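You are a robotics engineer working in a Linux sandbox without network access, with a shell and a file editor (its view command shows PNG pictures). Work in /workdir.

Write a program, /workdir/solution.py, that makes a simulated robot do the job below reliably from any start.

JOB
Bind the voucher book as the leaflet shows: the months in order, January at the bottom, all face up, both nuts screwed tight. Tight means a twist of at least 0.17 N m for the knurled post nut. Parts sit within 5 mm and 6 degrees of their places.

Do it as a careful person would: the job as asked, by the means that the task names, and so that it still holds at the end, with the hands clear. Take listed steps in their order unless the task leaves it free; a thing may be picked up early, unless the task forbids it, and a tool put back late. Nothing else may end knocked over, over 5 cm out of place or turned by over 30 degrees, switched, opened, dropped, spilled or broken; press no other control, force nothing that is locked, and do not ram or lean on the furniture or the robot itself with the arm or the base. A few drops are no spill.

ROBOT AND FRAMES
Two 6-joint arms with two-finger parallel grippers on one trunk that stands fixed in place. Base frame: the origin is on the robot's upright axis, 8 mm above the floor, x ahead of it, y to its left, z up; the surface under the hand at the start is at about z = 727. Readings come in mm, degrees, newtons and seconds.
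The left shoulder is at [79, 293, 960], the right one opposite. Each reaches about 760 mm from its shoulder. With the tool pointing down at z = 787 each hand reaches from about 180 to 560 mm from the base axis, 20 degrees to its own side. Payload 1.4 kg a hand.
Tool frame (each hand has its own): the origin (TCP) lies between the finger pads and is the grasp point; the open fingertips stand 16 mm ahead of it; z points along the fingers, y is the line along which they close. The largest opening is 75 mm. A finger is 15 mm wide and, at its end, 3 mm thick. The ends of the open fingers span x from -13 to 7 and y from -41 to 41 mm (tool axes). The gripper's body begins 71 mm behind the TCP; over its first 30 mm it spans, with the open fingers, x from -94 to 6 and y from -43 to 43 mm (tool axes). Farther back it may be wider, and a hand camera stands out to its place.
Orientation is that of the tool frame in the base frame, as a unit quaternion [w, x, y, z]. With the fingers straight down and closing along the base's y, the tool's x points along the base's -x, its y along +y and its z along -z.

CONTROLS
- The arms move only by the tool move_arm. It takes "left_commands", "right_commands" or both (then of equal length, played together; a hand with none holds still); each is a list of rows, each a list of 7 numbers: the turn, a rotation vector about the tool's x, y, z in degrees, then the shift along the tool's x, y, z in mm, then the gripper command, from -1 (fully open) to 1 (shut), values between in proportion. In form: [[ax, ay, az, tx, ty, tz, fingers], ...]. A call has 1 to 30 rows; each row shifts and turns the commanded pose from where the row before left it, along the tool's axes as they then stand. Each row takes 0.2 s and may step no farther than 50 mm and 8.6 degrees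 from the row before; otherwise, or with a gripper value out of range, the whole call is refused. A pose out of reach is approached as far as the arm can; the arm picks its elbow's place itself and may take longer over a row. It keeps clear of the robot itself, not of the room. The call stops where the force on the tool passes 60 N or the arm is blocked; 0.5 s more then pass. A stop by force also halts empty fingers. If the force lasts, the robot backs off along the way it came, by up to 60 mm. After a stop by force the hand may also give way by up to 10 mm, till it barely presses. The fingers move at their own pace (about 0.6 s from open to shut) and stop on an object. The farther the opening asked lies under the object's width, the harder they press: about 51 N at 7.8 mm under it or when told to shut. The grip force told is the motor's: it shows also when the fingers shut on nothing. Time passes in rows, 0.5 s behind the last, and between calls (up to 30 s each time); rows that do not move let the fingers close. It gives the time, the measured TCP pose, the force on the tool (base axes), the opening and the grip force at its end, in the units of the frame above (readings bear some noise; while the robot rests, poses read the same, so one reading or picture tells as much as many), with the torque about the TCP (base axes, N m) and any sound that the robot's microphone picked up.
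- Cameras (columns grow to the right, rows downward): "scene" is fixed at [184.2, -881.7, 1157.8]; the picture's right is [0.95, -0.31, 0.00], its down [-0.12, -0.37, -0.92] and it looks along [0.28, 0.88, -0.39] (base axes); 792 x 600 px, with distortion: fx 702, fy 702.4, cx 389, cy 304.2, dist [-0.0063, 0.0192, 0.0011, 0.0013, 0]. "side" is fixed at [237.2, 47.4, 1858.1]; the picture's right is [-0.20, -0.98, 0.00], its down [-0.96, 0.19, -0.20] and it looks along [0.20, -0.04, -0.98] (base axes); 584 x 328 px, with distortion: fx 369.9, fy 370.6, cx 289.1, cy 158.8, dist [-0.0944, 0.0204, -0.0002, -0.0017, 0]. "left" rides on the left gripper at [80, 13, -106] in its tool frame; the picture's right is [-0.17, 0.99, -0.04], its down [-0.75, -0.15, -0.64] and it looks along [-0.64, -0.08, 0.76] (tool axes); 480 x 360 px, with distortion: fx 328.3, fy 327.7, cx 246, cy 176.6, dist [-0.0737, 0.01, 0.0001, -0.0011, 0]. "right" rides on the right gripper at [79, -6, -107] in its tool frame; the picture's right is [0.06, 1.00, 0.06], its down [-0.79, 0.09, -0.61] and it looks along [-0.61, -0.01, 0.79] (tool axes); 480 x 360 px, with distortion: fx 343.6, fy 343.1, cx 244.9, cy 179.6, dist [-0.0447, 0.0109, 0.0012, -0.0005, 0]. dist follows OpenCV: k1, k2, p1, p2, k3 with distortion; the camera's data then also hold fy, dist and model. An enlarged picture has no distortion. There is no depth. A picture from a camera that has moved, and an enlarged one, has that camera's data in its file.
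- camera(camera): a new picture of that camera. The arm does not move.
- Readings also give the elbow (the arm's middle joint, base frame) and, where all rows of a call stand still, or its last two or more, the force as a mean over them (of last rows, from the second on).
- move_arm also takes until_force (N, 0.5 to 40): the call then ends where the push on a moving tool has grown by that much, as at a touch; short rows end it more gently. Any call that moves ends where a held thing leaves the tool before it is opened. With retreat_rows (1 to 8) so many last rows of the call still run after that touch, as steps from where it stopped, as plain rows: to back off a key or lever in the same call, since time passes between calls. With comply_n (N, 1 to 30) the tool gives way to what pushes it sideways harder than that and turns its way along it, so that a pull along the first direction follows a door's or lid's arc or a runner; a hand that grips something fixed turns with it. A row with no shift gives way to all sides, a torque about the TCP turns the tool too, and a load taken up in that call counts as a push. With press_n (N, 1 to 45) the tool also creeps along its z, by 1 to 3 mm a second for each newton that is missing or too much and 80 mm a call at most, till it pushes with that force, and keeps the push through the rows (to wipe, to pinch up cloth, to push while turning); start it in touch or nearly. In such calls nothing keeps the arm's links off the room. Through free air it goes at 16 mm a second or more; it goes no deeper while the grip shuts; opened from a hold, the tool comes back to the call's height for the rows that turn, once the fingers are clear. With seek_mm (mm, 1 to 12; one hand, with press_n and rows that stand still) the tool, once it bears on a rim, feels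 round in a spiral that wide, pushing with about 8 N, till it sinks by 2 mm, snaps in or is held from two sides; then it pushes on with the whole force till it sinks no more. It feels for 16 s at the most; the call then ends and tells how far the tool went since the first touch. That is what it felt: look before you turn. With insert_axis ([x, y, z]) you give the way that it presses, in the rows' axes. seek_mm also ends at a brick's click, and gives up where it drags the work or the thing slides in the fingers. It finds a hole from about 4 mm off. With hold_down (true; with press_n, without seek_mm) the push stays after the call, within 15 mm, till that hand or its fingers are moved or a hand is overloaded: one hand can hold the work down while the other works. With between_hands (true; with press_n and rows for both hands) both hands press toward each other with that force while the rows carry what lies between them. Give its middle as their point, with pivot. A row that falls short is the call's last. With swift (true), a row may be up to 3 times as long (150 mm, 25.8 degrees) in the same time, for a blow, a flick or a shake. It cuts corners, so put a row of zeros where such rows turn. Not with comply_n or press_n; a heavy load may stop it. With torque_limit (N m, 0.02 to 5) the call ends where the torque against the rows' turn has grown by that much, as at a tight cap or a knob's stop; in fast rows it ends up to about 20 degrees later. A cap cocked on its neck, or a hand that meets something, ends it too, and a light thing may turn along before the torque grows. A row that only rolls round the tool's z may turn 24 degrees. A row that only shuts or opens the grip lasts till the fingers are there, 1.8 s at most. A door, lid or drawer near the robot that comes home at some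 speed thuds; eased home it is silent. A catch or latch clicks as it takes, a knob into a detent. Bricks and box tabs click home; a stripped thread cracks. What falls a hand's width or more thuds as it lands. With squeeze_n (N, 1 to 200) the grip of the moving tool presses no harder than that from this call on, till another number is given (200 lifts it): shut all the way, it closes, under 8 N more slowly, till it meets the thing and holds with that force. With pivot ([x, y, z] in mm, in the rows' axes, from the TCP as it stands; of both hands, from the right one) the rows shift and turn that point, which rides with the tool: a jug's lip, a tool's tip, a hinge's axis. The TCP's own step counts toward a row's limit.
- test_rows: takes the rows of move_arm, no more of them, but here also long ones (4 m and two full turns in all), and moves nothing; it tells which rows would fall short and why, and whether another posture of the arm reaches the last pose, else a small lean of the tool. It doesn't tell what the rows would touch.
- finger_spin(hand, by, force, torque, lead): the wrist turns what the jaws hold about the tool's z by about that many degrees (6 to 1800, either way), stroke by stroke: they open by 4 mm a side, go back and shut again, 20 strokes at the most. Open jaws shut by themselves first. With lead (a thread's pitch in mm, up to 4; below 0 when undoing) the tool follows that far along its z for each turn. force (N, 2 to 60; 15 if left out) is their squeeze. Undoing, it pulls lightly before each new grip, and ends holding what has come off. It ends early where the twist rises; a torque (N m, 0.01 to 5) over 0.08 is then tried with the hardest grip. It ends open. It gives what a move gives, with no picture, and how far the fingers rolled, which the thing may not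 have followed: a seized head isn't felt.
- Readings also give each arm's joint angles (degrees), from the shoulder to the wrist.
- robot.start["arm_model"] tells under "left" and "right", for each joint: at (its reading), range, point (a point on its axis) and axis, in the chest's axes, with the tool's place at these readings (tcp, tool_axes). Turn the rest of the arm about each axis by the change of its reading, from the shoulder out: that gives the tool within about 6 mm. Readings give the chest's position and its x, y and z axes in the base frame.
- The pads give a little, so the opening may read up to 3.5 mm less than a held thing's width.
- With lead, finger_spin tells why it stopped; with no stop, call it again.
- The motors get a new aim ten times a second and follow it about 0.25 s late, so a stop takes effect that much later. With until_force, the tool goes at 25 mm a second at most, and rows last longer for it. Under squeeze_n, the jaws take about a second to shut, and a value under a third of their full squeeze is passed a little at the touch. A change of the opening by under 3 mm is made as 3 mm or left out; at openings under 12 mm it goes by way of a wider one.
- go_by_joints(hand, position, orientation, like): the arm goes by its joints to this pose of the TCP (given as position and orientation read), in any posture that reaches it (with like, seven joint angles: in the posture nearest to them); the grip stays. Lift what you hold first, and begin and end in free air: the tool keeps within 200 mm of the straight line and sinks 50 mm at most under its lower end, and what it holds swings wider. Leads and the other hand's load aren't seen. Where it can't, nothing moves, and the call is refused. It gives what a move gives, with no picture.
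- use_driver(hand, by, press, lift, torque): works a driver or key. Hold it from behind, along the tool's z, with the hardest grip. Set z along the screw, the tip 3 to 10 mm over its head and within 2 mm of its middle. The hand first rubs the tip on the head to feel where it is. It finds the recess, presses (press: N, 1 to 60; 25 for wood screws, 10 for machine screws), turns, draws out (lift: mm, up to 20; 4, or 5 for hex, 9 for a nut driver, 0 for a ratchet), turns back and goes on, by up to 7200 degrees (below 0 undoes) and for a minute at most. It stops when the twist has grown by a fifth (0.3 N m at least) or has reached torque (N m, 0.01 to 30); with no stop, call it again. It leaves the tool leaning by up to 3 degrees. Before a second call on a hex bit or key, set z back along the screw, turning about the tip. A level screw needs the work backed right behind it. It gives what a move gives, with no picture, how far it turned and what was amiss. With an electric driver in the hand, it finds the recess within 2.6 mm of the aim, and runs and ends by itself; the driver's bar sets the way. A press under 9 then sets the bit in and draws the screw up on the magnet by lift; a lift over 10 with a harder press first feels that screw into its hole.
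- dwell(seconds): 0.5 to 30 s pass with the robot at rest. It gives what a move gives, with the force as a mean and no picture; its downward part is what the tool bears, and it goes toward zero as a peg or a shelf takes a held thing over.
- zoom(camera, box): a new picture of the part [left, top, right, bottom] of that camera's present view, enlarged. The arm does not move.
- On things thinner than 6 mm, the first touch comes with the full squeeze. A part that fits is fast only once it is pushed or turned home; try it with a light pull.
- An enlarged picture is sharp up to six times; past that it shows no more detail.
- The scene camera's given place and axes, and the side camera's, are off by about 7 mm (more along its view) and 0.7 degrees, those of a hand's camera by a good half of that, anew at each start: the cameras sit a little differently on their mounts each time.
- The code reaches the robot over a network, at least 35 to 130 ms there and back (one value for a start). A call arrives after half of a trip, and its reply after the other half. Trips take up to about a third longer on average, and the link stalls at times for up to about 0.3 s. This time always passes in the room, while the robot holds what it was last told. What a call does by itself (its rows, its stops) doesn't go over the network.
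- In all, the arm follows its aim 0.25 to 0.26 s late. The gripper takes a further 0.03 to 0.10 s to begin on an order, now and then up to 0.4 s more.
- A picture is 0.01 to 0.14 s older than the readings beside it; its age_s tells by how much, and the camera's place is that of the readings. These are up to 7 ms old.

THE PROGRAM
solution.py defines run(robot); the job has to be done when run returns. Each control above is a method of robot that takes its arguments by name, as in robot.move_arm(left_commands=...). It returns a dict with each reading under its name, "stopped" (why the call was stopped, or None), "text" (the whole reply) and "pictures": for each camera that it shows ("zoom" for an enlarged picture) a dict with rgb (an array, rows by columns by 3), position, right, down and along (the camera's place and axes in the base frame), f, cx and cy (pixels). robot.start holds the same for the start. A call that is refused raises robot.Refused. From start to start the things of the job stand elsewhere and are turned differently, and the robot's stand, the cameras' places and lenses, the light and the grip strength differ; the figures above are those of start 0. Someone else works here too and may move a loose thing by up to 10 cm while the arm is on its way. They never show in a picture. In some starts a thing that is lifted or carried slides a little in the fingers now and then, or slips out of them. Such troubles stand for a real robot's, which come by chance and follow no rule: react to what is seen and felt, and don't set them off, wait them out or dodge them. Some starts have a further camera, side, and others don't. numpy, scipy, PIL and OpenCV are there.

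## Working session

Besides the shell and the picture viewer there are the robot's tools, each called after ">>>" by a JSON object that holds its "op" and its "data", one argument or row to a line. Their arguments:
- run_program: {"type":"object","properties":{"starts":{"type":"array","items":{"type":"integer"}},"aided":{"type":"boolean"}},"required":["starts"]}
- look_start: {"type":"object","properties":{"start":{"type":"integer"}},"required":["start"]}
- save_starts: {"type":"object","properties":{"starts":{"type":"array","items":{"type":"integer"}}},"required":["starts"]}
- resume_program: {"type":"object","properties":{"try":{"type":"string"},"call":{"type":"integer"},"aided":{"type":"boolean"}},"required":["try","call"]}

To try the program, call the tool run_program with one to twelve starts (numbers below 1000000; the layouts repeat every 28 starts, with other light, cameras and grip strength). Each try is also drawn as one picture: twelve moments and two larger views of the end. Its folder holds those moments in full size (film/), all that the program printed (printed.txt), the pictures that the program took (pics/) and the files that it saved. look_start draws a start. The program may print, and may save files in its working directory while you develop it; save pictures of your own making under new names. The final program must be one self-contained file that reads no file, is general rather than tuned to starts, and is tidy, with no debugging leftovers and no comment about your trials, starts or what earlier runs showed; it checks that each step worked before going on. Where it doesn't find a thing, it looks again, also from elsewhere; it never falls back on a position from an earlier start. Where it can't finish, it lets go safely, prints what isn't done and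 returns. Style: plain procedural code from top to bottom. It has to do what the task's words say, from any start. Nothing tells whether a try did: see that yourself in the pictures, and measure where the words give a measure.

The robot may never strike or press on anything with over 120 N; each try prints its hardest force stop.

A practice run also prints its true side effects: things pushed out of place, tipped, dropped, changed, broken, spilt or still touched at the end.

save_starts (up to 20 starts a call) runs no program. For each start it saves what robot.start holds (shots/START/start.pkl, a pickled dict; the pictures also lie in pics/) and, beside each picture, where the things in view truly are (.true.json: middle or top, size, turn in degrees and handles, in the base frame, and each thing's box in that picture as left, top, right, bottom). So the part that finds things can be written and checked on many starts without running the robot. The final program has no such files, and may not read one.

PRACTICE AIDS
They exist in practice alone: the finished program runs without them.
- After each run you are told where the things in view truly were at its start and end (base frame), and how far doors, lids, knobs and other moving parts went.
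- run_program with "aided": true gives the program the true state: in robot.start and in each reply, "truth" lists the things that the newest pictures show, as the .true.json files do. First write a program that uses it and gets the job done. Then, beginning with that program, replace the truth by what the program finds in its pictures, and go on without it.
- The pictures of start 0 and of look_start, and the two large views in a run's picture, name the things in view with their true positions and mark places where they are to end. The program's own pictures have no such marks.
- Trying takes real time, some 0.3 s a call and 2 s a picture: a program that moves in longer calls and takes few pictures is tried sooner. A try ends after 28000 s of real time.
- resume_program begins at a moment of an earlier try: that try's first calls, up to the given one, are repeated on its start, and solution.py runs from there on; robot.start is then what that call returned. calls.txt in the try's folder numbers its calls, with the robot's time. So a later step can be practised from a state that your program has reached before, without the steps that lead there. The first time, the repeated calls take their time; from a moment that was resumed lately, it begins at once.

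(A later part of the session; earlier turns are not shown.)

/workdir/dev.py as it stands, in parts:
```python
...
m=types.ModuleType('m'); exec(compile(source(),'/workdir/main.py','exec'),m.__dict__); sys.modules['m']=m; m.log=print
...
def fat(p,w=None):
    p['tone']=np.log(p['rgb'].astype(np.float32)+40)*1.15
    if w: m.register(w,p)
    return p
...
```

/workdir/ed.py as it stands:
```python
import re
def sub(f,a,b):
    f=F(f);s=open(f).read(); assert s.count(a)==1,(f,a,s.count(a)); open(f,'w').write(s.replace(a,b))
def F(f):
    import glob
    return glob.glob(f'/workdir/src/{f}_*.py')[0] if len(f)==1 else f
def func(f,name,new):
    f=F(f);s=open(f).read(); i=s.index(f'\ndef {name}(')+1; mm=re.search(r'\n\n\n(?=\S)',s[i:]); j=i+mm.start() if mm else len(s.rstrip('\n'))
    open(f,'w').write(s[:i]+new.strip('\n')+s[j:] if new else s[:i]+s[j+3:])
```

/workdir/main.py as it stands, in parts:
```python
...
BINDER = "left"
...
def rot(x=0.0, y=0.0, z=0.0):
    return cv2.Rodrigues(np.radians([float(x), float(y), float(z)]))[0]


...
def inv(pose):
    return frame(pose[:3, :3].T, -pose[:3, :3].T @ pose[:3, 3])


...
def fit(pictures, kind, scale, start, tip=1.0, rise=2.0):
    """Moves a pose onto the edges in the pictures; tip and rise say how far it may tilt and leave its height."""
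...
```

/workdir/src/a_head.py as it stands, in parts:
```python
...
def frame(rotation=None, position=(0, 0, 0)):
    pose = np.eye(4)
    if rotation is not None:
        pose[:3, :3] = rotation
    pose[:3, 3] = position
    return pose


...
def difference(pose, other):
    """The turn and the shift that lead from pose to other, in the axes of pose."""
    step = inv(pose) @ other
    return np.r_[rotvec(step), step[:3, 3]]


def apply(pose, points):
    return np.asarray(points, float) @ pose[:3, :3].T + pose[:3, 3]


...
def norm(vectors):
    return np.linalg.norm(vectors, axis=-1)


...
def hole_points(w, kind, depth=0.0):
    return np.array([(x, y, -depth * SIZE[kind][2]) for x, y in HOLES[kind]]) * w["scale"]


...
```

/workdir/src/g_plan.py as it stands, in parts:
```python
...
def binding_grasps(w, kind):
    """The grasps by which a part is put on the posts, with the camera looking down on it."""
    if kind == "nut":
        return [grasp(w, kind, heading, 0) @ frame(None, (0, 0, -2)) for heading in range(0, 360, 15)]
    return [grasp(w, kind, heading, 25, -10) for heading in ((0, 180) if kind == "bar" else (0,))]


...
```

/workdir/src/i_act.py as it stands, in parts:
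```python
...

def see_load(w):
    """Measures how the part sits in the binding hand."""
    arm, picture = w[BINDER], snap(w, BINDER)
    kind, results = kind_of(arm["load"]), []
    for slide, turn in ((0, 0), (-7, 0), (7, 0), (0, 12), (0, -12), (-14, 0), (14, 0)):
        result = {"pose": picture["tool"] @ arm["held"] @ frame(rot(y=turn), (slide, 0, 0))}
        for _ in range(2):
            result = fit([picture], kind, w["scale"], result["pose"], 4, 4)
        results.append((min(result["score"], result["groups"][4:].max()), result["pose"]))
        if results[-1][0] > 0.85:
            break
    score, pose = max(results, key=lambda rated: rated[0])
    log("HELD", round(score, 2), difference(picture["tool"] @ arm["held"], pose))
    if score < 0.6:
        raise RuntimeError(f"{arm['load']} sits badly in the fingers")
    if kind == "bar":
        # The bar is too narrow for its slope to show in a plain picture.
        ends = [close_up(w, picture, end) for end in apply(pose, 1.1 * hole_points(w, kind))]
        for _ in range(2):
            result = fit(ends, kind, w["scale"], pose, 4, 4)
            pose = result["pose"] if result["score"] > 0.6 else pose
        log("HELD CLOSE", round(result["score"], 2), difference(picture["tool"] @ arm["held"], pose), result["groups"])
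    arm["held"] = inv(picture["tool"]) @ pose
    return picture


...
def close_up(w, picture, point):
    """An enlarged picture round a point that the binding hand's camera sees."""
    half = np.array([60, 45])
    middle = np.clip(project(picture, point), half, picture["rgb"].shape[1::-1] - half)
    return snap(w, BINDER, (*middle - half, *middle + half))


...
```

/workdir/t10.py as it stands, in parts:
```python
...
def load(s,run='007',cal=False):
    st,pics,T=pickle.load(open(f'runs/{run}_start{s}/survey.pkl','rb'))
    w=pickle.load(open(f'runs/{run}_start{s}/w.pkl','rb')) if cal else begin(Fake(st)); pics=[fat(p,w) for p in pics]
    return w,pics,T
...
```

```bash
cd /workdir && python - <<'F'
from ed import *
s=open('src/i_act.py').read()
a=s.index('    if kind == "bar":\n        # The bar is too narrow');b=s.index('    arm["held"] = inv(picture["tool"]) @ pose\n')
s=s[:a]+'    arm["held"] = inv(picture["tool"]) @ (see_bar_ends(w, picture, pose) if kind == "bar" else pose)\n'+s[b+len('    arm["held"] = inv(picture["tool"]) @ pose\n'):]
s=s.replace('def see_load(w):','''def see_bar_ends(w, picture, seen):
    """The held bar's pose from enlarged pictures, as it is too narrow for its slope to show in a plain one."""
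    last, results = picture["tool"] @ w[BINDER]["held"], []
    ends = [close_up(w, picture, end) for end in apply(seen, 1.1 * hole_points(w, "bar"))]
    for start in [seen] + [last @ frame(rot(y=turn)) for turn in (-6, 0, 6)]:
        results.append(fit(ends, "bar", w["scale"], fit(ends, "bar", w["scale"], start, 4, 4)["pose"], 4, 4))
    # The edges of the stack under the bar match too, so the pose that moved least is preferred.
    best = max(results, key=lambda result: result["score"] - 0.01 * norm(difference(last, result["pose"])))
    log("HELD CLOSE", round(best["score"], 2), difference(last, best["pose"]))
    return best["pose"] if best["score"] > 0.6 else seen


def see_load(w):''')
open('src/i_act.py','w').write(s)
F
cat > t62.py <<'F'
from dev import *
d='runs/055_start29/'
w=pickle.load(open(d+'ck812.pkl','rb'));s=w['scale']
P=lambda n: fat(pickle.load(open(d+f'p/{n}.pkl','rb')),w)
L=open(d+'log.txt').read().split('\n');tr=[]
for i,l in enumerate(L):
    if l.startswith('HELD CLOSE'):
        n=int(L[i-1].split()[0][1:])-2; tr.append((n,L[i+1][:4]))
g=m.binding_grasps(w,'bar');w['left'].update(load='bar',held=m.inv(g[1]))
for n,tag in tr:
    if n in (907,1025): w['left']['held']=m.inv(g[1])
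    q=[P(n),P(n+1),P(n+2)];m.snap=lambda *a:q.pop(0)
    m.log=lambda *a:a[0]=='HELD CLOSE' and print(n,tag,*a[1:])
    m.see_load(w)
F
python t62.py; ./R 054_start66 132 February
```

```text
822   #8 0.98 [ 0.06 -2.62  0.1   1.52  0.12 -3.35]
826   #8 0.97 [ 0.05 -0.61  0.   -0.11  0.06 -0.06]
835 DOWN 0.96 [ 0.01  2.16 -0.35  0.6  -0.14  0.43]
839 DEEP 0.98 [ 0.03 -0.93 -0.27 -0.34 -0.21 -0.26]
844   #8 0.98 [ 0.   -0.47  0.48  0.31  0.41 -0.71]
853 DOWN 0.99 [ 0.    0.04 -0.27 -0.42 -0.22  0.77]
857 DEEP 0.98 [-0.   -0.22 -0.06  0.09 -0.01  0.47]
862   #8 0.99 [ 0.06  0.13  0.08  0.37 -0.01 -1.  ]
871 DOWN 0.98 [ 0.03  1.26  0.34 -0.11  0.25  0.62]
876   #8 0.99 [-0.01 -1.84 -0.42 -0.07 -0.37 -0.68]
885 DOWN 0.99 [0.03 1.87 0.19 0.17 0.27 0.76]
907   #9 0.99 [-0.01 -6.99 -0.26  0.09  0.22 -4.98]
911   #9 0.99 [ 0.1  -0.63 -0.06  0.02  0.06 -0.02]
920 DOWN 0.96 [-0.03 -0.15 -0.03  0.19 -0.09  0.1 ]
925   #9 0.99 [ 0.03  0.41  0.04 -0.06 -0.01 -0.73]
934 DOWN 0.99 [-0.    0.2   0.07  0.08  0.08  0.25]
939   #9 0.99 [-0.03 -0.75  0.14 -0.28  0.11 -0.16]
948 DOWN 0.97 [ 0.07  1.46 -0.15  0.47 -0.12  0.05]
953   #9 0.99 [ 0.07 -1.94 -0.01 -0.58 -0.07  0.11]
962 DOWN 0.96 [-0.02  2.1  -0.04  0.57  0.01 -0.35]
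1025   #1 0.98 [ 0.06  5.56 -0.2   3.19  0.19 -2.36]
1029   #1 0.99 [ 0.06  0.49  0.02 -0.01  0.09  0.33]
1038 DOWN 0.99 [-0.02  1.3  -0.15  0.27 -0.28  1.02]
1042 DEEP 0.94 [-0.02  0.29  0.27  0.06  0.17 -0.03]
```

>>> {"op": "resume_program", "data": {
  "try": "054_start66",
  "call": 132
}}

```text
start 66: the program ran to its end; ended at 376 s after 70 calls; force stops 0; side effects: none; picture: runs/056_start66/film.png
truly, at the start (base frame, mm): voucher book back middle [511.0, 96.0, 790.0], turned -88.0 degrees; january receipt bundle middle [552.0, -118.0, 732.0], turned -83.0 degrees; february receipt bundle middle [673.0, 467.0, 732.0], turned -106.0 degrees; march receipt bundle middle [386.0, -296.0, 732.0], turned -60.0 degrees; april receipt bundle middle [522.0, 298.0, 732.0], turned -92.0 degrees; may receipt bundle middle [697.0, -277.0, 732.0], turned -93.0 degrees; june receipt bundle middle [399.0, 451.0, 732.0], turned -85.0 degrees; july receipt bundle middle [417.0, -112.0, 732.0], turned -63.0 degrees; august receipt bundle middle [642.0, 262.0, 732.0], turned -92.0 degrees; september receipt bundle middle [381.0, 181.0, 732.0], turned -54.0 degrees; october receipt bundle middle [571.0, -324.0, 732.0], turned -118.0 degrees; november receipt bundle middle [550.0, 473.0, 732.0], turned -105.0 degrees; december receipt bundle middle [657.0, -86.0, 732.0], turned -69.0 degrees; voucher book cover middle [610.0, 90.0, 741.0], turned 91.0 degrees; clamp bar middle [676.0, 85.0, 743.0], turned 77.0 degrees; knurled post nut middle [380.0, 88.0, 735.0], turned -111.0 degrees
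truly, at the end (base frame, mm): voucher book back middle [339.0, 334.0, 790.0], turned -74.0 degrees; january receipt bundle middle [335.0, 333.0, 739.0], turned -75.0 degrees; february receipt bundle middle [335.0, 334.0, 747.0], turned -75.0 degrees; march receipt bundle middle [386.0, -296.0, 732.0], turned -60.0 degrees; april receipt bundle middle [522.0, 298.0, 732.0], turned -92.0 degrees; may receipt bundle middle [697.0, -277.0, 732.0], turned -93.0 degrees; june receipt bundle middle [399.0, 451.0, 732.0], turned -85.0 degrees; july receipt bundle middle [417.0, -112.0, 732.0], turned -63.0 degrees; august receipt bundle middle [642.0, 262.0, 732.0], turned -92.0 degrees; september receipt bundle middle [381.0, 181.0, 732.0], turned -54.0 degrees; october receipt bundle middle [571.0, -324.0, 732.0], turned -118.0 degrees; november receipt bundle middle [550.0, 473.0, 732.0], turned -105.0 degrees; december receipt bundle middle [657.0, -86.0, 732.0], turned -69.0 degrees; voucher book cover middle [610.0, 90.0, 741.0], turned 91.0 degrees; clamp bar middle [676.0, 85.0, 743.0], turned 77.0 degrees; knurled post nut middle [380.0, 88.0, 735.0], turned -111.0 degrees
```

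```bash
cd /workdir; grep "STEP\|MISHAP" runs/056_start66/log.txt; ./R 054_start60 690 cover bar
```

```text
STEP February push left
STEP February carry left
STEP February bind left
```

>>> {"op": "resume_program", "data": {
  "try": "054_start60",
  "call": 690
}}

```text
start 60: the program ran to its end; ended at 1307 s after 109 calls; force stops 0; side effects: none; picture: runs/057_start60/film.png
truly, at the start (base frame, mm): voucher book back middle [481.0, 113.0, 799.0], turned -87.0 degrees; january receipt bundle middle [549.0, -80.0, 746.0], turned -85.0 degrees; february receipt bundle middle [705.0, 427.0, 746.0], turned -109.0 degrees; march receipt bundle middle [355.0, -225.0, 746.0], turned -52.0 degrees; april receipt bundle middle [517.0, 306.0, 746.0], turned -85.0 degrees; may receipt bundle middle [667.0, -248.0, 746.0], turned -87.0 degrees; june receipt bundle middle [368.0, 431.0, 746.0], turned -82.0 degrees; july receipt bundle middle [463.0, -100.0, 746.0], turned -76.0 degrees; august receipt bundle middle [609.0, 296.0, 746.0], turned -82.0 degrees; september receipt bundle middle [401.0, 282.0, 746.0], turned -85.0 degrees; october receipt bundle middle [553.0, -268.0, 746.0], turned -102.0 degrees; november receipt bundle middle [473.0, 478.0, 746.0], turned -87.0 degrees; december receipt bundle middle [649.0, -86.0, 746.0], turned -73.0 degrees; voucher book cover middle [604.0, 118.0, 756.0], turned -90.0 degrees; clamp bar middle [646.0, 166.0, 758.0], turned -79.0 degrees; knurled post nut middle [390.0, 95.0, 748.0], turned -108.0 degrees
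truly, at the end (base frame, mm): voucher book back middle [304.0, 184.0, 799.0], turned -103.0 degrees; january receipt bundle middle [306.0, 186.0, 752.0], turned -103.0 degrees; february receipt bundle middle [307.0, 186.0, 760.0], turned -103.0 degrees; march receipt bundle middle [308.0, 182.0, 767.0], turned -104.0 degrees; april receipt bundle middle [306.0, 186.0, 774.0], turned -103.0 degrees; may receipt bundle middle [308.0, 186.0, 782.0], turned -103.0 degrees; june receipt bundle middle [306.0, 182.0, 789.0], turned -104.0 degrees; july receipt bundle middle [305.0, 185.0, 797.0], turned -104.0 degrees; august receipt bundle middle [306.0, 185.0, 804.0], turned -103.0 degrees; september receipt bundle middle [307.0, 182.0, 811.0], turned -103.0 degrees; october receipt bundle middle [305.0, 185.0, 819.0], turned -103.0 degrees; november receipt bundle middle [308.0, 184.0, 826.0], turned -103.0 degrees; december receipt bundle middle [307.0, 183.0, 834.0], turned -103.0 degrees; voucher book cover middle [304.0, 186.0, 839.0], turned -104.0 degrees; clamp bar middle [321.0, 182.0, 845.0], turned -103.0 degrees; knurled post nut middle [438.0, 366.0, 748.0], turned -78.0 degrees
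```

```bash
cd /workdir; grep "STEP\|MISHAP\|DOWN\|DEEP\|CLOSE" runs/057_start60/log.txt; cat src/f_room.py src/g_plan.py
```

```text
STEP cover push left
STEP cover push left
STEP cover carry left
STEP cover bind left
DOWN [-0.89 -0.58 -5.04 -1.16 -0.5  -4.63]
DEEP [ -0.49  -0.69 -14.11  -0.64  -0.65 -13.6 ]
STEP bar carry left
STEP bar bind left
HELD CLOSE 0.99 [-0.07  4.79  0.15  1.67 -0.31 -2.58]
HELD CLOSE 0.99 [-0.09  0.25  0.05  0.03  0.09 -0.06]
HELD CLOSE 0.99 [-0.07 -0.73 -0.29 -0.15 -0.07  0.19]
DOWN [ 0.75 -0.33 -4.    1.01 -0.39 -3.08]
HELD CLOSE 1.0 [-0.06 -0.29 -0.23 -0.27  0.04  0.49]
DEEP [  0.43  -1.25 -12.     0.72  -1.32 -10.96]

# ---------------------------------------------------------------- keeping clear

def stack_height(w):
    return sum(SIZE[kind_of(name)][2] for name in w["bound"] if name not in NUTS)


def blocks(w, name):
    """A part as boxes, each given by its lowest and its highest corner, at nominal size."""
    length, width, height = SIZE[shape_of(w, name)]
    a, b = length / 2, width / 2
    if name == "rack":
        return [((-a, -b, -height), (RAIL_WIDTH - a, b, 0)), ((a - RAIL_WIDTH, -b, -height), (a, b, 0)),
                ((-a, -6, -height), (a, 6, -4))]
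    spans = [((-a, -b, -height), (a, b, 0))]
    if name in MONTHS:
        y = 18 * (MONTHS.index(name) % 3 - 1)
        spans.append(((a, y - 8, -height), (a + 12, y + 8, 0)))
    if name == "back":
        half = 13 if "bar" in w["bound"] else 7
        spans += [((x - half, y - half, 0), (x + half, y + half, z + half)) for x, y, z in POSTS]
        spans.append(((-66, -29, -height), (75, 29, stack_height(w) - 4)))
    return spans


def room(w, *without):
    """The boxes of all that is in the way: the matrices that lead into them, their half sizes and their owners."""
    boxes = [(inv(pose @ frame(None, np.add(low, high) * w["scale"] / 2)), np.subtract(high, low) * w["scale"] / 2, name)
             for name, pose in w["parts"].items() if name not in without for low, high in blocks(w, name)]
    if w["leaflet"]:
        boxes.append((inv(w["leaflet"][0]), w["leaflet"][1], "leaflet"))
    return [np.array(column) for column in zip((np.eye(4), TRUNK, "trunk"), *boxes)]


def distances(boxes, pose, balls):
    """From each box to the nearest of some balls (x, y, z, radius) that ride on a pose."""
    into, halves, _ = boxes
    beyond = np.abs(apply(pose, balls[:, :3]) @ into[:, :3, :3].transpose(0, 2, 1) + into[:, None, :3, 3]) - halves[:, None]
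    return (norm(np.maximum(beyond, 0)) + np.minimum(beyond.max(2), 0) - balls[:, 3]).min(1)


def neighbours(w, name, reach):
    """The loose parts round a part, nearest first."""
    pose, boxes = w["parts"][name], room(w, name)
    owners = dict.fromkeys(boxes[2][distances(boxes, pose, part_balls(w, name)).argsort()].tolist())
    return [other for other in owners
            if other in ORDER and other not in w["bound"] and norm((w["parts"][other] - pose)[:3, 3]) < reach]


@functools.lru_cache(None)
def hand_balls(gap):
    balls = [(x, y, -75, 14) for x in (-80, -56, -32, -8) for y in (-36, -12, 12, 36)]
    balls += [(-44, 0, z, radius) for z, radius in ((-105, 36), (-135, 36), (-170, 48))]
    balls += [(x, 0, -115, 12) for x in range(0, 80, 12)] + [(92, y, -116, 19) for y in (-8, 8)]
    for z, side in itertools.product((14.5, 11, 7, 2, -4, -11, -19, -28, -38, -52), (-1, 1)):
        radius = np.interp(z, (-48, -14, 16), (19, 5, 3)) / 2
        rear = np.interp(z, (-45, -32, -5, 16), (-94, -61, -25, -4.5)) + 1.4 * radius
        balls += [(x, side * (gap / 2 + radius), z, radius)
                  for x in np.linspace(rear, 7 - radius, 2 + int(-rear / (4 + radius)))]
    return np.array(balls)


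def part_balls(w, name):
    length, width, height = SIZE[kind_of(name)]
    xs = np.linspace(-length / 2, length / 2 + 12 * (name in MONTHS), 2 + length // 10)
    ys = np.linspace(-width / 2, width / 2, 2 + width // 10)
    return np.array([(x, y, 2 - height, 0) for x in xs for y in ys]) * w["scale"]


def clearance(w, hand, boxes, pose, gap):
    """How far a hand at this pose, and what it holds, is from the boxes and the table."""
    bodies = [(pose, hand_balls(round(gap)))]
    if w[hand]["load"]:
        bodies.append((pose @ w[hand]["held"], part_balls(w, w[hand]["load"])))
    return min(min(distances(boxes, at, balls).min(), (apply(at, balls[:, :3])[:, 2] - balls[:, 3]).min() - w["table"])
               for at, balls in bodies)


def raised(arm, pose, z):
    """The pose lifted to a height, and drawn in or out as far as the reach demands."""
    inward = (arm["base"] - pose[:3, 3]) * (1, 1, 0)
    options = [shifted(pose, UP * max(0, z - pose[2, 3]) + inward * step / norm(inward))
               for step in (0, 10, 20, -20, 35, -40, 50, 70, -70)]
    return max(options, key=lambda option: min(2, slack(arm, option)))


def travel(w, hand, goal, gap=None):
    """Goes to a pose in free air by the lowest way that keeps clear."""
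    arm, start, boxes = w[hand], aimed(w, hand), room(w, w[hand]["load"])
    gaps = (opening(w, hand), opening(w, hand) if gap is None else gap)
    needed = min(12, clearance(w, hand, boxes, start, gaps[0]) - 1, clearance(w, hand, boxes, goal, gaps[1]) - 1)
    ways = []
    for height in (0, 70, 120, 175, 230):
        stops = [start, raised(arm, start, w["table"] + height), raised(arm, goal, w["table"] + height), goal]
        way = [pose for a, b in zip(stops, stops[1:]) if not np.allclose(a, b) for pose in swing(arm, a, b, 20)]
        ways.append((min(clearance(w, hand, boxes, pose, gaps[1]) for pose in way + [goal]), way))
        if ways[-1][0] >= needed:
            break
    follow(w, hand, max(ways, key=lambda rated: rated[0])[1][:-1] + [goal], gap)
    trim(w, hand)


def use(w, hand):
    """Parks the other arm."""
    other = OTHER[hand]
    if norm(aimed(w, other)[:3, 3] - park_pose(w, other)[:3, 3]) > 30:
        travel(w, other, park_pose(w, other))


# ---------------------------------------------------------------- planning

def grasp(w, kind, heading, pitch, along=0.0, lean=0.0):
    """The tool's pose on a part, with the fingertips as low as its underside."""
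    pose = tool_pose((0, 0, 0), heading, 0, lean) @ frame(rot(y=pitch))
    pinch = apply(pose, (0, 0, 12))
    lowest = apply(pose, [(x, y * SIZE[kind][1], 16) for x in (-4.5, 7) for y in (-0.5, 0.5)])[:, 2].min()
    return shifted(pose, rot(z=heading) @ (along * w["scale"], 0, 0) - (*pinch[:2], lowest + SIZE[kind][2] * w["scale"]))


def binding_grasps(w, kind):
    """The grasps by which a part is put on the posts, with the camera looking down on it."""
    if kind == "nut":
        return [grasp(w, kind, heading, 0) @ frame(None, (0, 0, -2)) for heading in range(0, 360, 15)]
    return [grasp(w, kind, heading, 25, -10) for heading in ((0, 180) if kind == "bar" else (0,))]


def carrying_grasps(w, kind):
    """The grasps by which a part may be moved on the table, surest first."""
    if kind == "back":
        height = max(85, stack_height(w) + 18) * w["scale"]
        return [tool_pose((x * w["scale"], y * w["scale"], height), heading, pitch)
                for pitch in (-30, -45, -10) for heading in (-100, -80, -125, -55, 90) for x, y, _ in POSTS]
    if kind == "nut":
        return [grasp(w, kind, heading, pitch) for pitch in (0, -20, 25, -40) for heading in range(0, 360, 30)]
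    ways = [(0, 0, 0), (15, 0, 0), (-15, 0, 0), (25, 0, 0), (-28, 0, 0), (0, -22, 0), (0, 22, 0), (-28, 15, 0),
            (-41, 15, 0), (-43, 30, 0)]
    if kind == "bar":
        ways += [(pitch, along, side * 10) for pitch, along in ((0, 0), (-28, 0), (-40, 20)) for side in (-1, 1)]
    return [grasp(w, kind, heading, *way) for way in ways for heading in (0, 180)]


def dragging_grasps(w, kind):
    """The grasps at the very end of a part, by which it may be drawn along the table."""
    ways = [] if kind in ("nut", "back") else [(-35, 16), (-41, 10), (-45, 6), (-48, 5)]
    return [grasp(w, kind, heading, pitch, SIZE[kind][0] / 2 - inset) for pitch, inset in ways for heading in (0, 180)]


def spread(w, kind):
    """How wide the fingers open round a part."""
    return 36 if kind == "back" else round(min(FULL_OPENING, SIZE[kind][1] * w["scale"] + 15))


def in_reach(arm, tool):
    return min(slack(arm, tool), slack(arm, shifted(tool, LIFT * UP)))


def can_grip(w, hand, name, tool, boxes, margin=0):
    return (in_reach(w[hand], tool) > 3 + margin
            and distances(boxes, tool, hand_balls(spread(w, kind_of(name)))).min() > 1 + 0.7 * margin)


def suits_binding(w, book, margin=0):
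    """Whether the binding hand can thread parts and turn nuts on a back at this pose."""
    arm, top, grip = w[BINDER], shifted(book, POSTS[0, 2] * w["scale"] * UP), binding_grasps(w, "bundle")[0]
    tools = [top @ frame(rot(z=turn), step) @ grip for turn, step in ((0, (0, 0, -50)), (0, (0, 0, 30)), (-15, (35, 0, 20)), (0, (0, -55, 20)))]
    tools += [nut_pose(w, tip + height * UP, turn) for tip in apply(book, POSTS * w["scale"])
              for height, turn in ((50, STROKE / 2), (20, 0), (20, -STROKE / 2))]
    return all(slack(arm, tool) > 2 + margin for tool in tools)


def nut_pose(w, position, turn=0.0):
    return tool_pose(position, bearing(w[BINDER]["base"] - position) + turn)


def free_spot(w, name, rating, suits):
    """The pose on the table with the lowest rating that suits and leaves room round the part, or None."""
    boxes, balls, z = room(w, name), part_balls(w, name), resting(w, kind_of(name))
    spots = [hinge("z", yaw, (x, y, z)) for y in range(-360, 390, 30) for x in range(280 + abs(y) // 5, 600, 25)
             for yaw in range(-180, 180, 15)]
    return next((spot for spot in sorted(spots, key=rating) if suits(spot) and distances(boxes, spot, balls).min() > 14), None)


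def plan_carry(w, hand, name, rating, suits):
    """A grasp and a free spot for moving a part with this hand, or None."""
    pose, boxes = w["parts"][name], room(w, name)
    grips = [grip for grip in carrying_grasps(w, kind_of(name)) if can_grip(w, hand, name, pose @ grip, boxes)]
    for grip in grips[:6]:
        spot = free_spot(w, name, rating, lambda spot: can_grip(w, hand, name, spot @ grip, boxes, 5) and suits(spot))
        if spot is not None:
            return grip, spot
    return None


def plan_handover(w, hand, name, grips):
    """A move after which the binding hand can take the part by one of these grasps."""
    pose, boxes = w["parts"][name], room(w, name)

    def effort(spot):
        from_book = norm(spot[:3, 3] - w["parts"]["back"][:3, 3])
        return norm(spot[:3, 3] - pose[:3, 3]) + abs(rotvec(inv(pose) @ spot)[2]) - min(from_book, 180)

    return plan_carry(w, hand, name, effort,
                      lambda spot: any(can_grip(w, BINDER, name, spot @ grip, boxes, 10) for grip in grips))


def plan_book(w, hand):
    """A move that brings the back well within the binding hand's reach and away from the other parts."""
    boxes, balls = room(w, "back"), part_balls(w, "back")

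    def hindrance(spot):
        if not -135 < bearing(spot[:3, 0]) < -45 or spot[1, 3] < 0:
            return 1000
        return spot[0, 3] + 0.9 * abs(spot[1, 3] - 240) - 2 * min(40, distances(boxes, spot, balls).min())

    return plan_carry(w, hand, "back", hindrance, lambda spot: suits_binding(w, spot, 8))


def plan_aside(w, hand, name, other):
    """A move that takes a part out of the way of another one."""
    pose, keep_off = w["parts"][name], np.array([w["parts"][other][:2, 3], w["parts"]["back"][:2, 3], (430, -40)])

    def effort(spot):
        crowding = np.maximum(0, 220 - norm(keep_off - spot[:2, 3])).sum()
        return norm(spot[:3, 3] - pose[:3, 3]) + abs(rotvec(inv(pose) @ spot)[2]) + 3 * crowding

    return plan_carry(w, hand, name, effort, lambda spot: norm(spot[:2, 3] - keep_off[0]) > 240)


def plan_drag(w, hand, name):
    """A grasp and a spot for drawing a far part nearer; or None."""
    pose, boxes, balls = w["parts"][name], room(w, name), part_balls(w, name)
    inward, tightest = w[hand]["base"] - pose[:3, 3], min(4, distances(boxes, pose, balls).min() - 0.5)
    grips = [grip for grip in dragging_grasps(w, kind_of(name)) if can_grip(w, hand, name, pose @ grip, boxes)]
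    if not grips or on_rack(w, name):
        return None

    def free(spot):
        return distances(boxes, spot, balls).min() > tightest and can_grip(w, hand, name, spot @ grips[0], boxes)

    ways = [[shifted(pose, length * rot(z=bearing(inward) + slant)[:, 0]) for length in range(10, int(norm(inward[:2])) - 610, 10)]
            for slant in (0, -20, 20)]
    way = max((list(itertools.takewhile(free, way)) for way in ways), key=len)
    return (grips[0], way[-1]) if len(way) >= 3 else None


def blade(w, hand, point, normal, depth, lean, roll):
    """The pose at which the shut fingers, leaning outward, touch an upright face at a point of its foot.

    With a roll, it is their front corner that reaches the point.
    """
    side = 1 if lean > 0 else -1
    pose = tool_pose(point, bearing(point - w[hand]["base"]) - 90 * side, 0, lean)
    if roll:
        return pose @ hinge("z", side * roll) @ frame(None, (-6.5, -2.5 * side, -15.5))
    pose, balls = pose @ frame(None, (0, -3 * side, -16)), hand_balls(0)
    centres = apply(pose, balls[:, :3]) - point
    low = centres[:, 2] - balls[:, 3] < depth
    return shifted(pose, -normal * (centres[low] @ normal - balls[low, 3]).min())


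def on_rack(w, name):
    pose, rack = w["parts"][name], w["parts"].get("rack")
    return (rack is not None and shape_of(w, name) in ("cover", "bar") and pose[2, 3] > resting(w, name) + 4 - tilt(pose)
            and abs(apply(inv(rack), pose[:3, 3])[1]) < 60 * w["scale"] and norm(pose[:3, 3] - rack[:3, 3]) < 100)


def pushes(w, hand, name, bold):
    """Ways to push a part: the touch's point and normal in its frame, the fingers' roll, and the poses that it runs through."""
    kind, scale = shape_of(w, name), w["scale"]
    a, b, height = np.array(SIZE[kind]) * scale / (2, 2, 1)
    pose = levelled(w["parts"][name], w["parts"][name][2, 3])
    if kind == "edge":
        # Drawing its top along tips the bar over, where a push on its side would slide it.
        for side, x in itertools.product((-1, 1), (0, -0.3 * a, 0.3 * a, -0.7 * a, 0.7 * a)):
            yield (np.array([x, -0.3 * side * b, 0]), np.array([0, side, 0]), 33,
                   [pose @ frame(None, (0, -side * step, 0)) for step in (0, 10, 20)])
        return
    if on_rack(w, name):
        rack = w["parts"]["rack"]
        far = np.sign(pose[:3, 1] @ rack[:3, 1])
        x = np.clip(apply(inv(pose), rack[:3, 3])[0], -8, 8)
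        yield (np.array([x, far * b, 1 - 0.9 * height]), np.array([0, far, 0]), 0,
               [shifted(pose, -rack[:3, 1] * step) for step in range(0, 150, 10)])
        if not bold:
            return

    def slide(point, force):
        spin = np.cross(point, force)[2] / (0.65 * math.hypot(a, b)) ** 2
        share = 10 / norm(force + np.cross(spin * UP, point))
        return hinge("z", math.degrees(spin * share), force * share)

    touches = [((x * a, side * b), (0, side)) for side in (-1, 1) for x in (0, -0.2, 0.2, -0.45, 0.45, -0.8, 0.8)]
    touches += [((side * a, y * b), (side, 0)) for side in (-1, 1) for y in ((0,) if b < 20 else (-0.6, 0, 0.6))
                if side < 0 or name not in MONTHS or abs(y * b / 18 - (MONTHS.index(name) % 3 - 1)) > 0.5]
    for (point, normal), slant in itertools.product(touches, (0, -20, 20)):
        point, normal = np.r_[point, -height], np.r_[normal, 0]
        step = slide(point, rot(z=slant) @ -normal)
        yield point, normal, 0, list(itertools.accumulate([pose] + [step] * (9 if normal[0] else 11), np.matmul))
    for point in hole_points(w, kind, 0.25):
        inward = (w[hand]["base"] - apply(pose, point)) * (1, 1, 0) @ pose[:3, :3]
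        if (norm(inward) > 660 or bold) and kind != "nut":
            step = slide(point, inward / norm(inward))
            yield point, -inward / norm(inward), 33, [pose, pose @ step, pose @ step @ step]


def plan_push(w, hand, name, bold):
    """A push that brings a part nearer or frees it, or None.

    It is given by the tool's way, the part's pose after it, and how far below that way the soft arm is to aim.
    A bold push may nudge other parts.
    """
    kind, boxes, balls, arm = kind_of(name), room(w, name), part_balls(w, name), w[hand]
    grips, racked = carrying_grasps(w, kind), on_rack(w, name)
    others = room(w, name, "rack") if racked else boxes
    far_grips = [grasp(w, kind, heading, *way) for heading in (0, 180) for way in ((0, 0), (-41, 15))]

    def settled(pose):
        rests = racked and apply(inv(w["parts"]["rack"]), pose[:3, 3])[1] > -43 * w["scale"]
        return levelled(pose, resting(w, kind) + rests * SIZE["rack"][2] * w["scale"])

    def trouble(pose):
        beyond = 18 - max(slack(w[h], shifted(pose @ grip, LIFT * UP)) for h in HANDS for grip in far_grips)
        remote = min(norm((apply(pose, hole_points(w, kind)) - w[h]["base"])[:, :2]).min() for h in HANDS) - 640
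        return max(0, beyond) + 2 * max(0, remote) + max(0, 14 - distances(others, pose, balls).min())

    start = settled(w["parts"][name])
    tightest, now, options = min(3, distances(others, start, balls).min() - 0.5), trouble(start), []
    for point, normal, roll, poses in pushes(w, hand, name, bold):
        touches = 0
        for count, pose in enumerate(map(settled, poses[1:]), 2):
            touches += distances(others, pose, balls).min() < tightest
            if touches > 3 * bold or pose[0, 3] < 280:
                break
            fallen = pose[2, 3] < start[2, 3] - 1
            if count > 2 and not (fallen and distances(boxes, pose, balls).min() < 0):
                cost = trouble(pose) + count / 2 + 3 * touches + 50 * (fallen and kind == "bar") + roll / 3
                options.append((cost, point, normal, roll, poses[:count], pose))
    plans = []
    for cost, point, normal, roll, poses, end in sorted(options, key=lambda option: option[0]):
        if len(plans) >= 12 or cost > now + 40:
            break
        path = [(apply(pose, point), pose[:3, :3] @ normal) for pose in [poses[0] @ frame(None, (0 if roll else 7) * normal)] + poses]
        # The fingers' sloping rear edge rides up on a part, unless they stand steeply.
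        sideways = math.sin(math.radians(bearing(path[0][1]) - bearing(path[0][0] - arm["base"])))
        leans = [15, 25, 35, 42, 48, 52, 55, 58, 60, -15, -25] + [-35, -42, -48, -52, -55] * (abs(sideways) < 0.45)
        for lean in math.copysign(1, sideways) * np.array(leans):
            if in_reach(arm, blade(w, hand, *path[0], -point[2], lean, roll)) < 0:
                continue
            way = [blade(w, hand, *touch, -point[2], lean, roll) for touch in path]
            if (all(slack(arm, tool) > 0 for tool in way)
                    and all(distances(others, tool, hand_balls(0)).min() > 1 for tool in way[:2 if bold else None])):
                grippable = any(can_grip(w, h, name, end @ grip, boxes, 6) for h in HANDS for grip in grips)
                plans.append((cost - 45 * grippable, way, end, 14 if roll else 2))
                break
    best = min(plans, key=lambda plan: plan[0], default=None)
    return best[1:] if best and (best[0] < now - 4 or shape_of(w, name) == "edge") else None


def steps(w, name, hands):
    """What could be done next toward binding a part, best first: the deed, the hand, the part and the plan, or None."""
    kind, pose, boxes = kind_of(name), w["parts"][name], room(w, name)
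    if name == "back":
        yield from (("carry", hand, name, plan_book(w, hand)) for hand in sorted(hands, key=lambda hand: hand != BINDER))
    elif shape_of(w, name) != "edge":
        grips = [grip for grip in binding_grasps(w, kind) if can_grip(w, BINDER, name, pose @ grip, boxes)]
        if grips and BINDER in hands:
            yield "bind", BINDER, name, [min(grips, key=lambda grip: abs(joints(w[BINDER], pose @ grip)[0][5]))]
        for grips in (binding_grasps(w, kind), [grasp(w, kind, 0, pitch) for pitch in (0, -28)]):
            yield from (("carry", hand, name, plan_handover(w, hand, name, grips)) for hand in hands)
        yield from (("drag", hand, name, plan_drag(w, hand, name)) for hand in hands)
    # Where many pushes haven't freed a part, its neighbours are in the way.
    for other in neighbours(w, name, 160 * (w["steps"].count(("push", name)) > 4)):
        yield from (("carry", hand, other, plan_aside(w, hand, other, name)) for hand in hands)
    if name != "back":
        yield from (("push", hand, name, plan_push(w, hand, name, bold)) for bold in (False, True) for hand in hands)
    for other in neighbours(w, name, 220):
        yield from (("carry", hand, other, plan_aside(w, hand, other, name)) for hand in hands)
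    for other in neighbours(w, name, 150):
        yield from (("push", hand, other, plan_push(w, hand, other, False)) for hand in hands)
    yield "look", hands[0], name, [pose]


def next_step(w, name, hands):
    return next(step for step in steps(w, name, hands) if step[-1])
```

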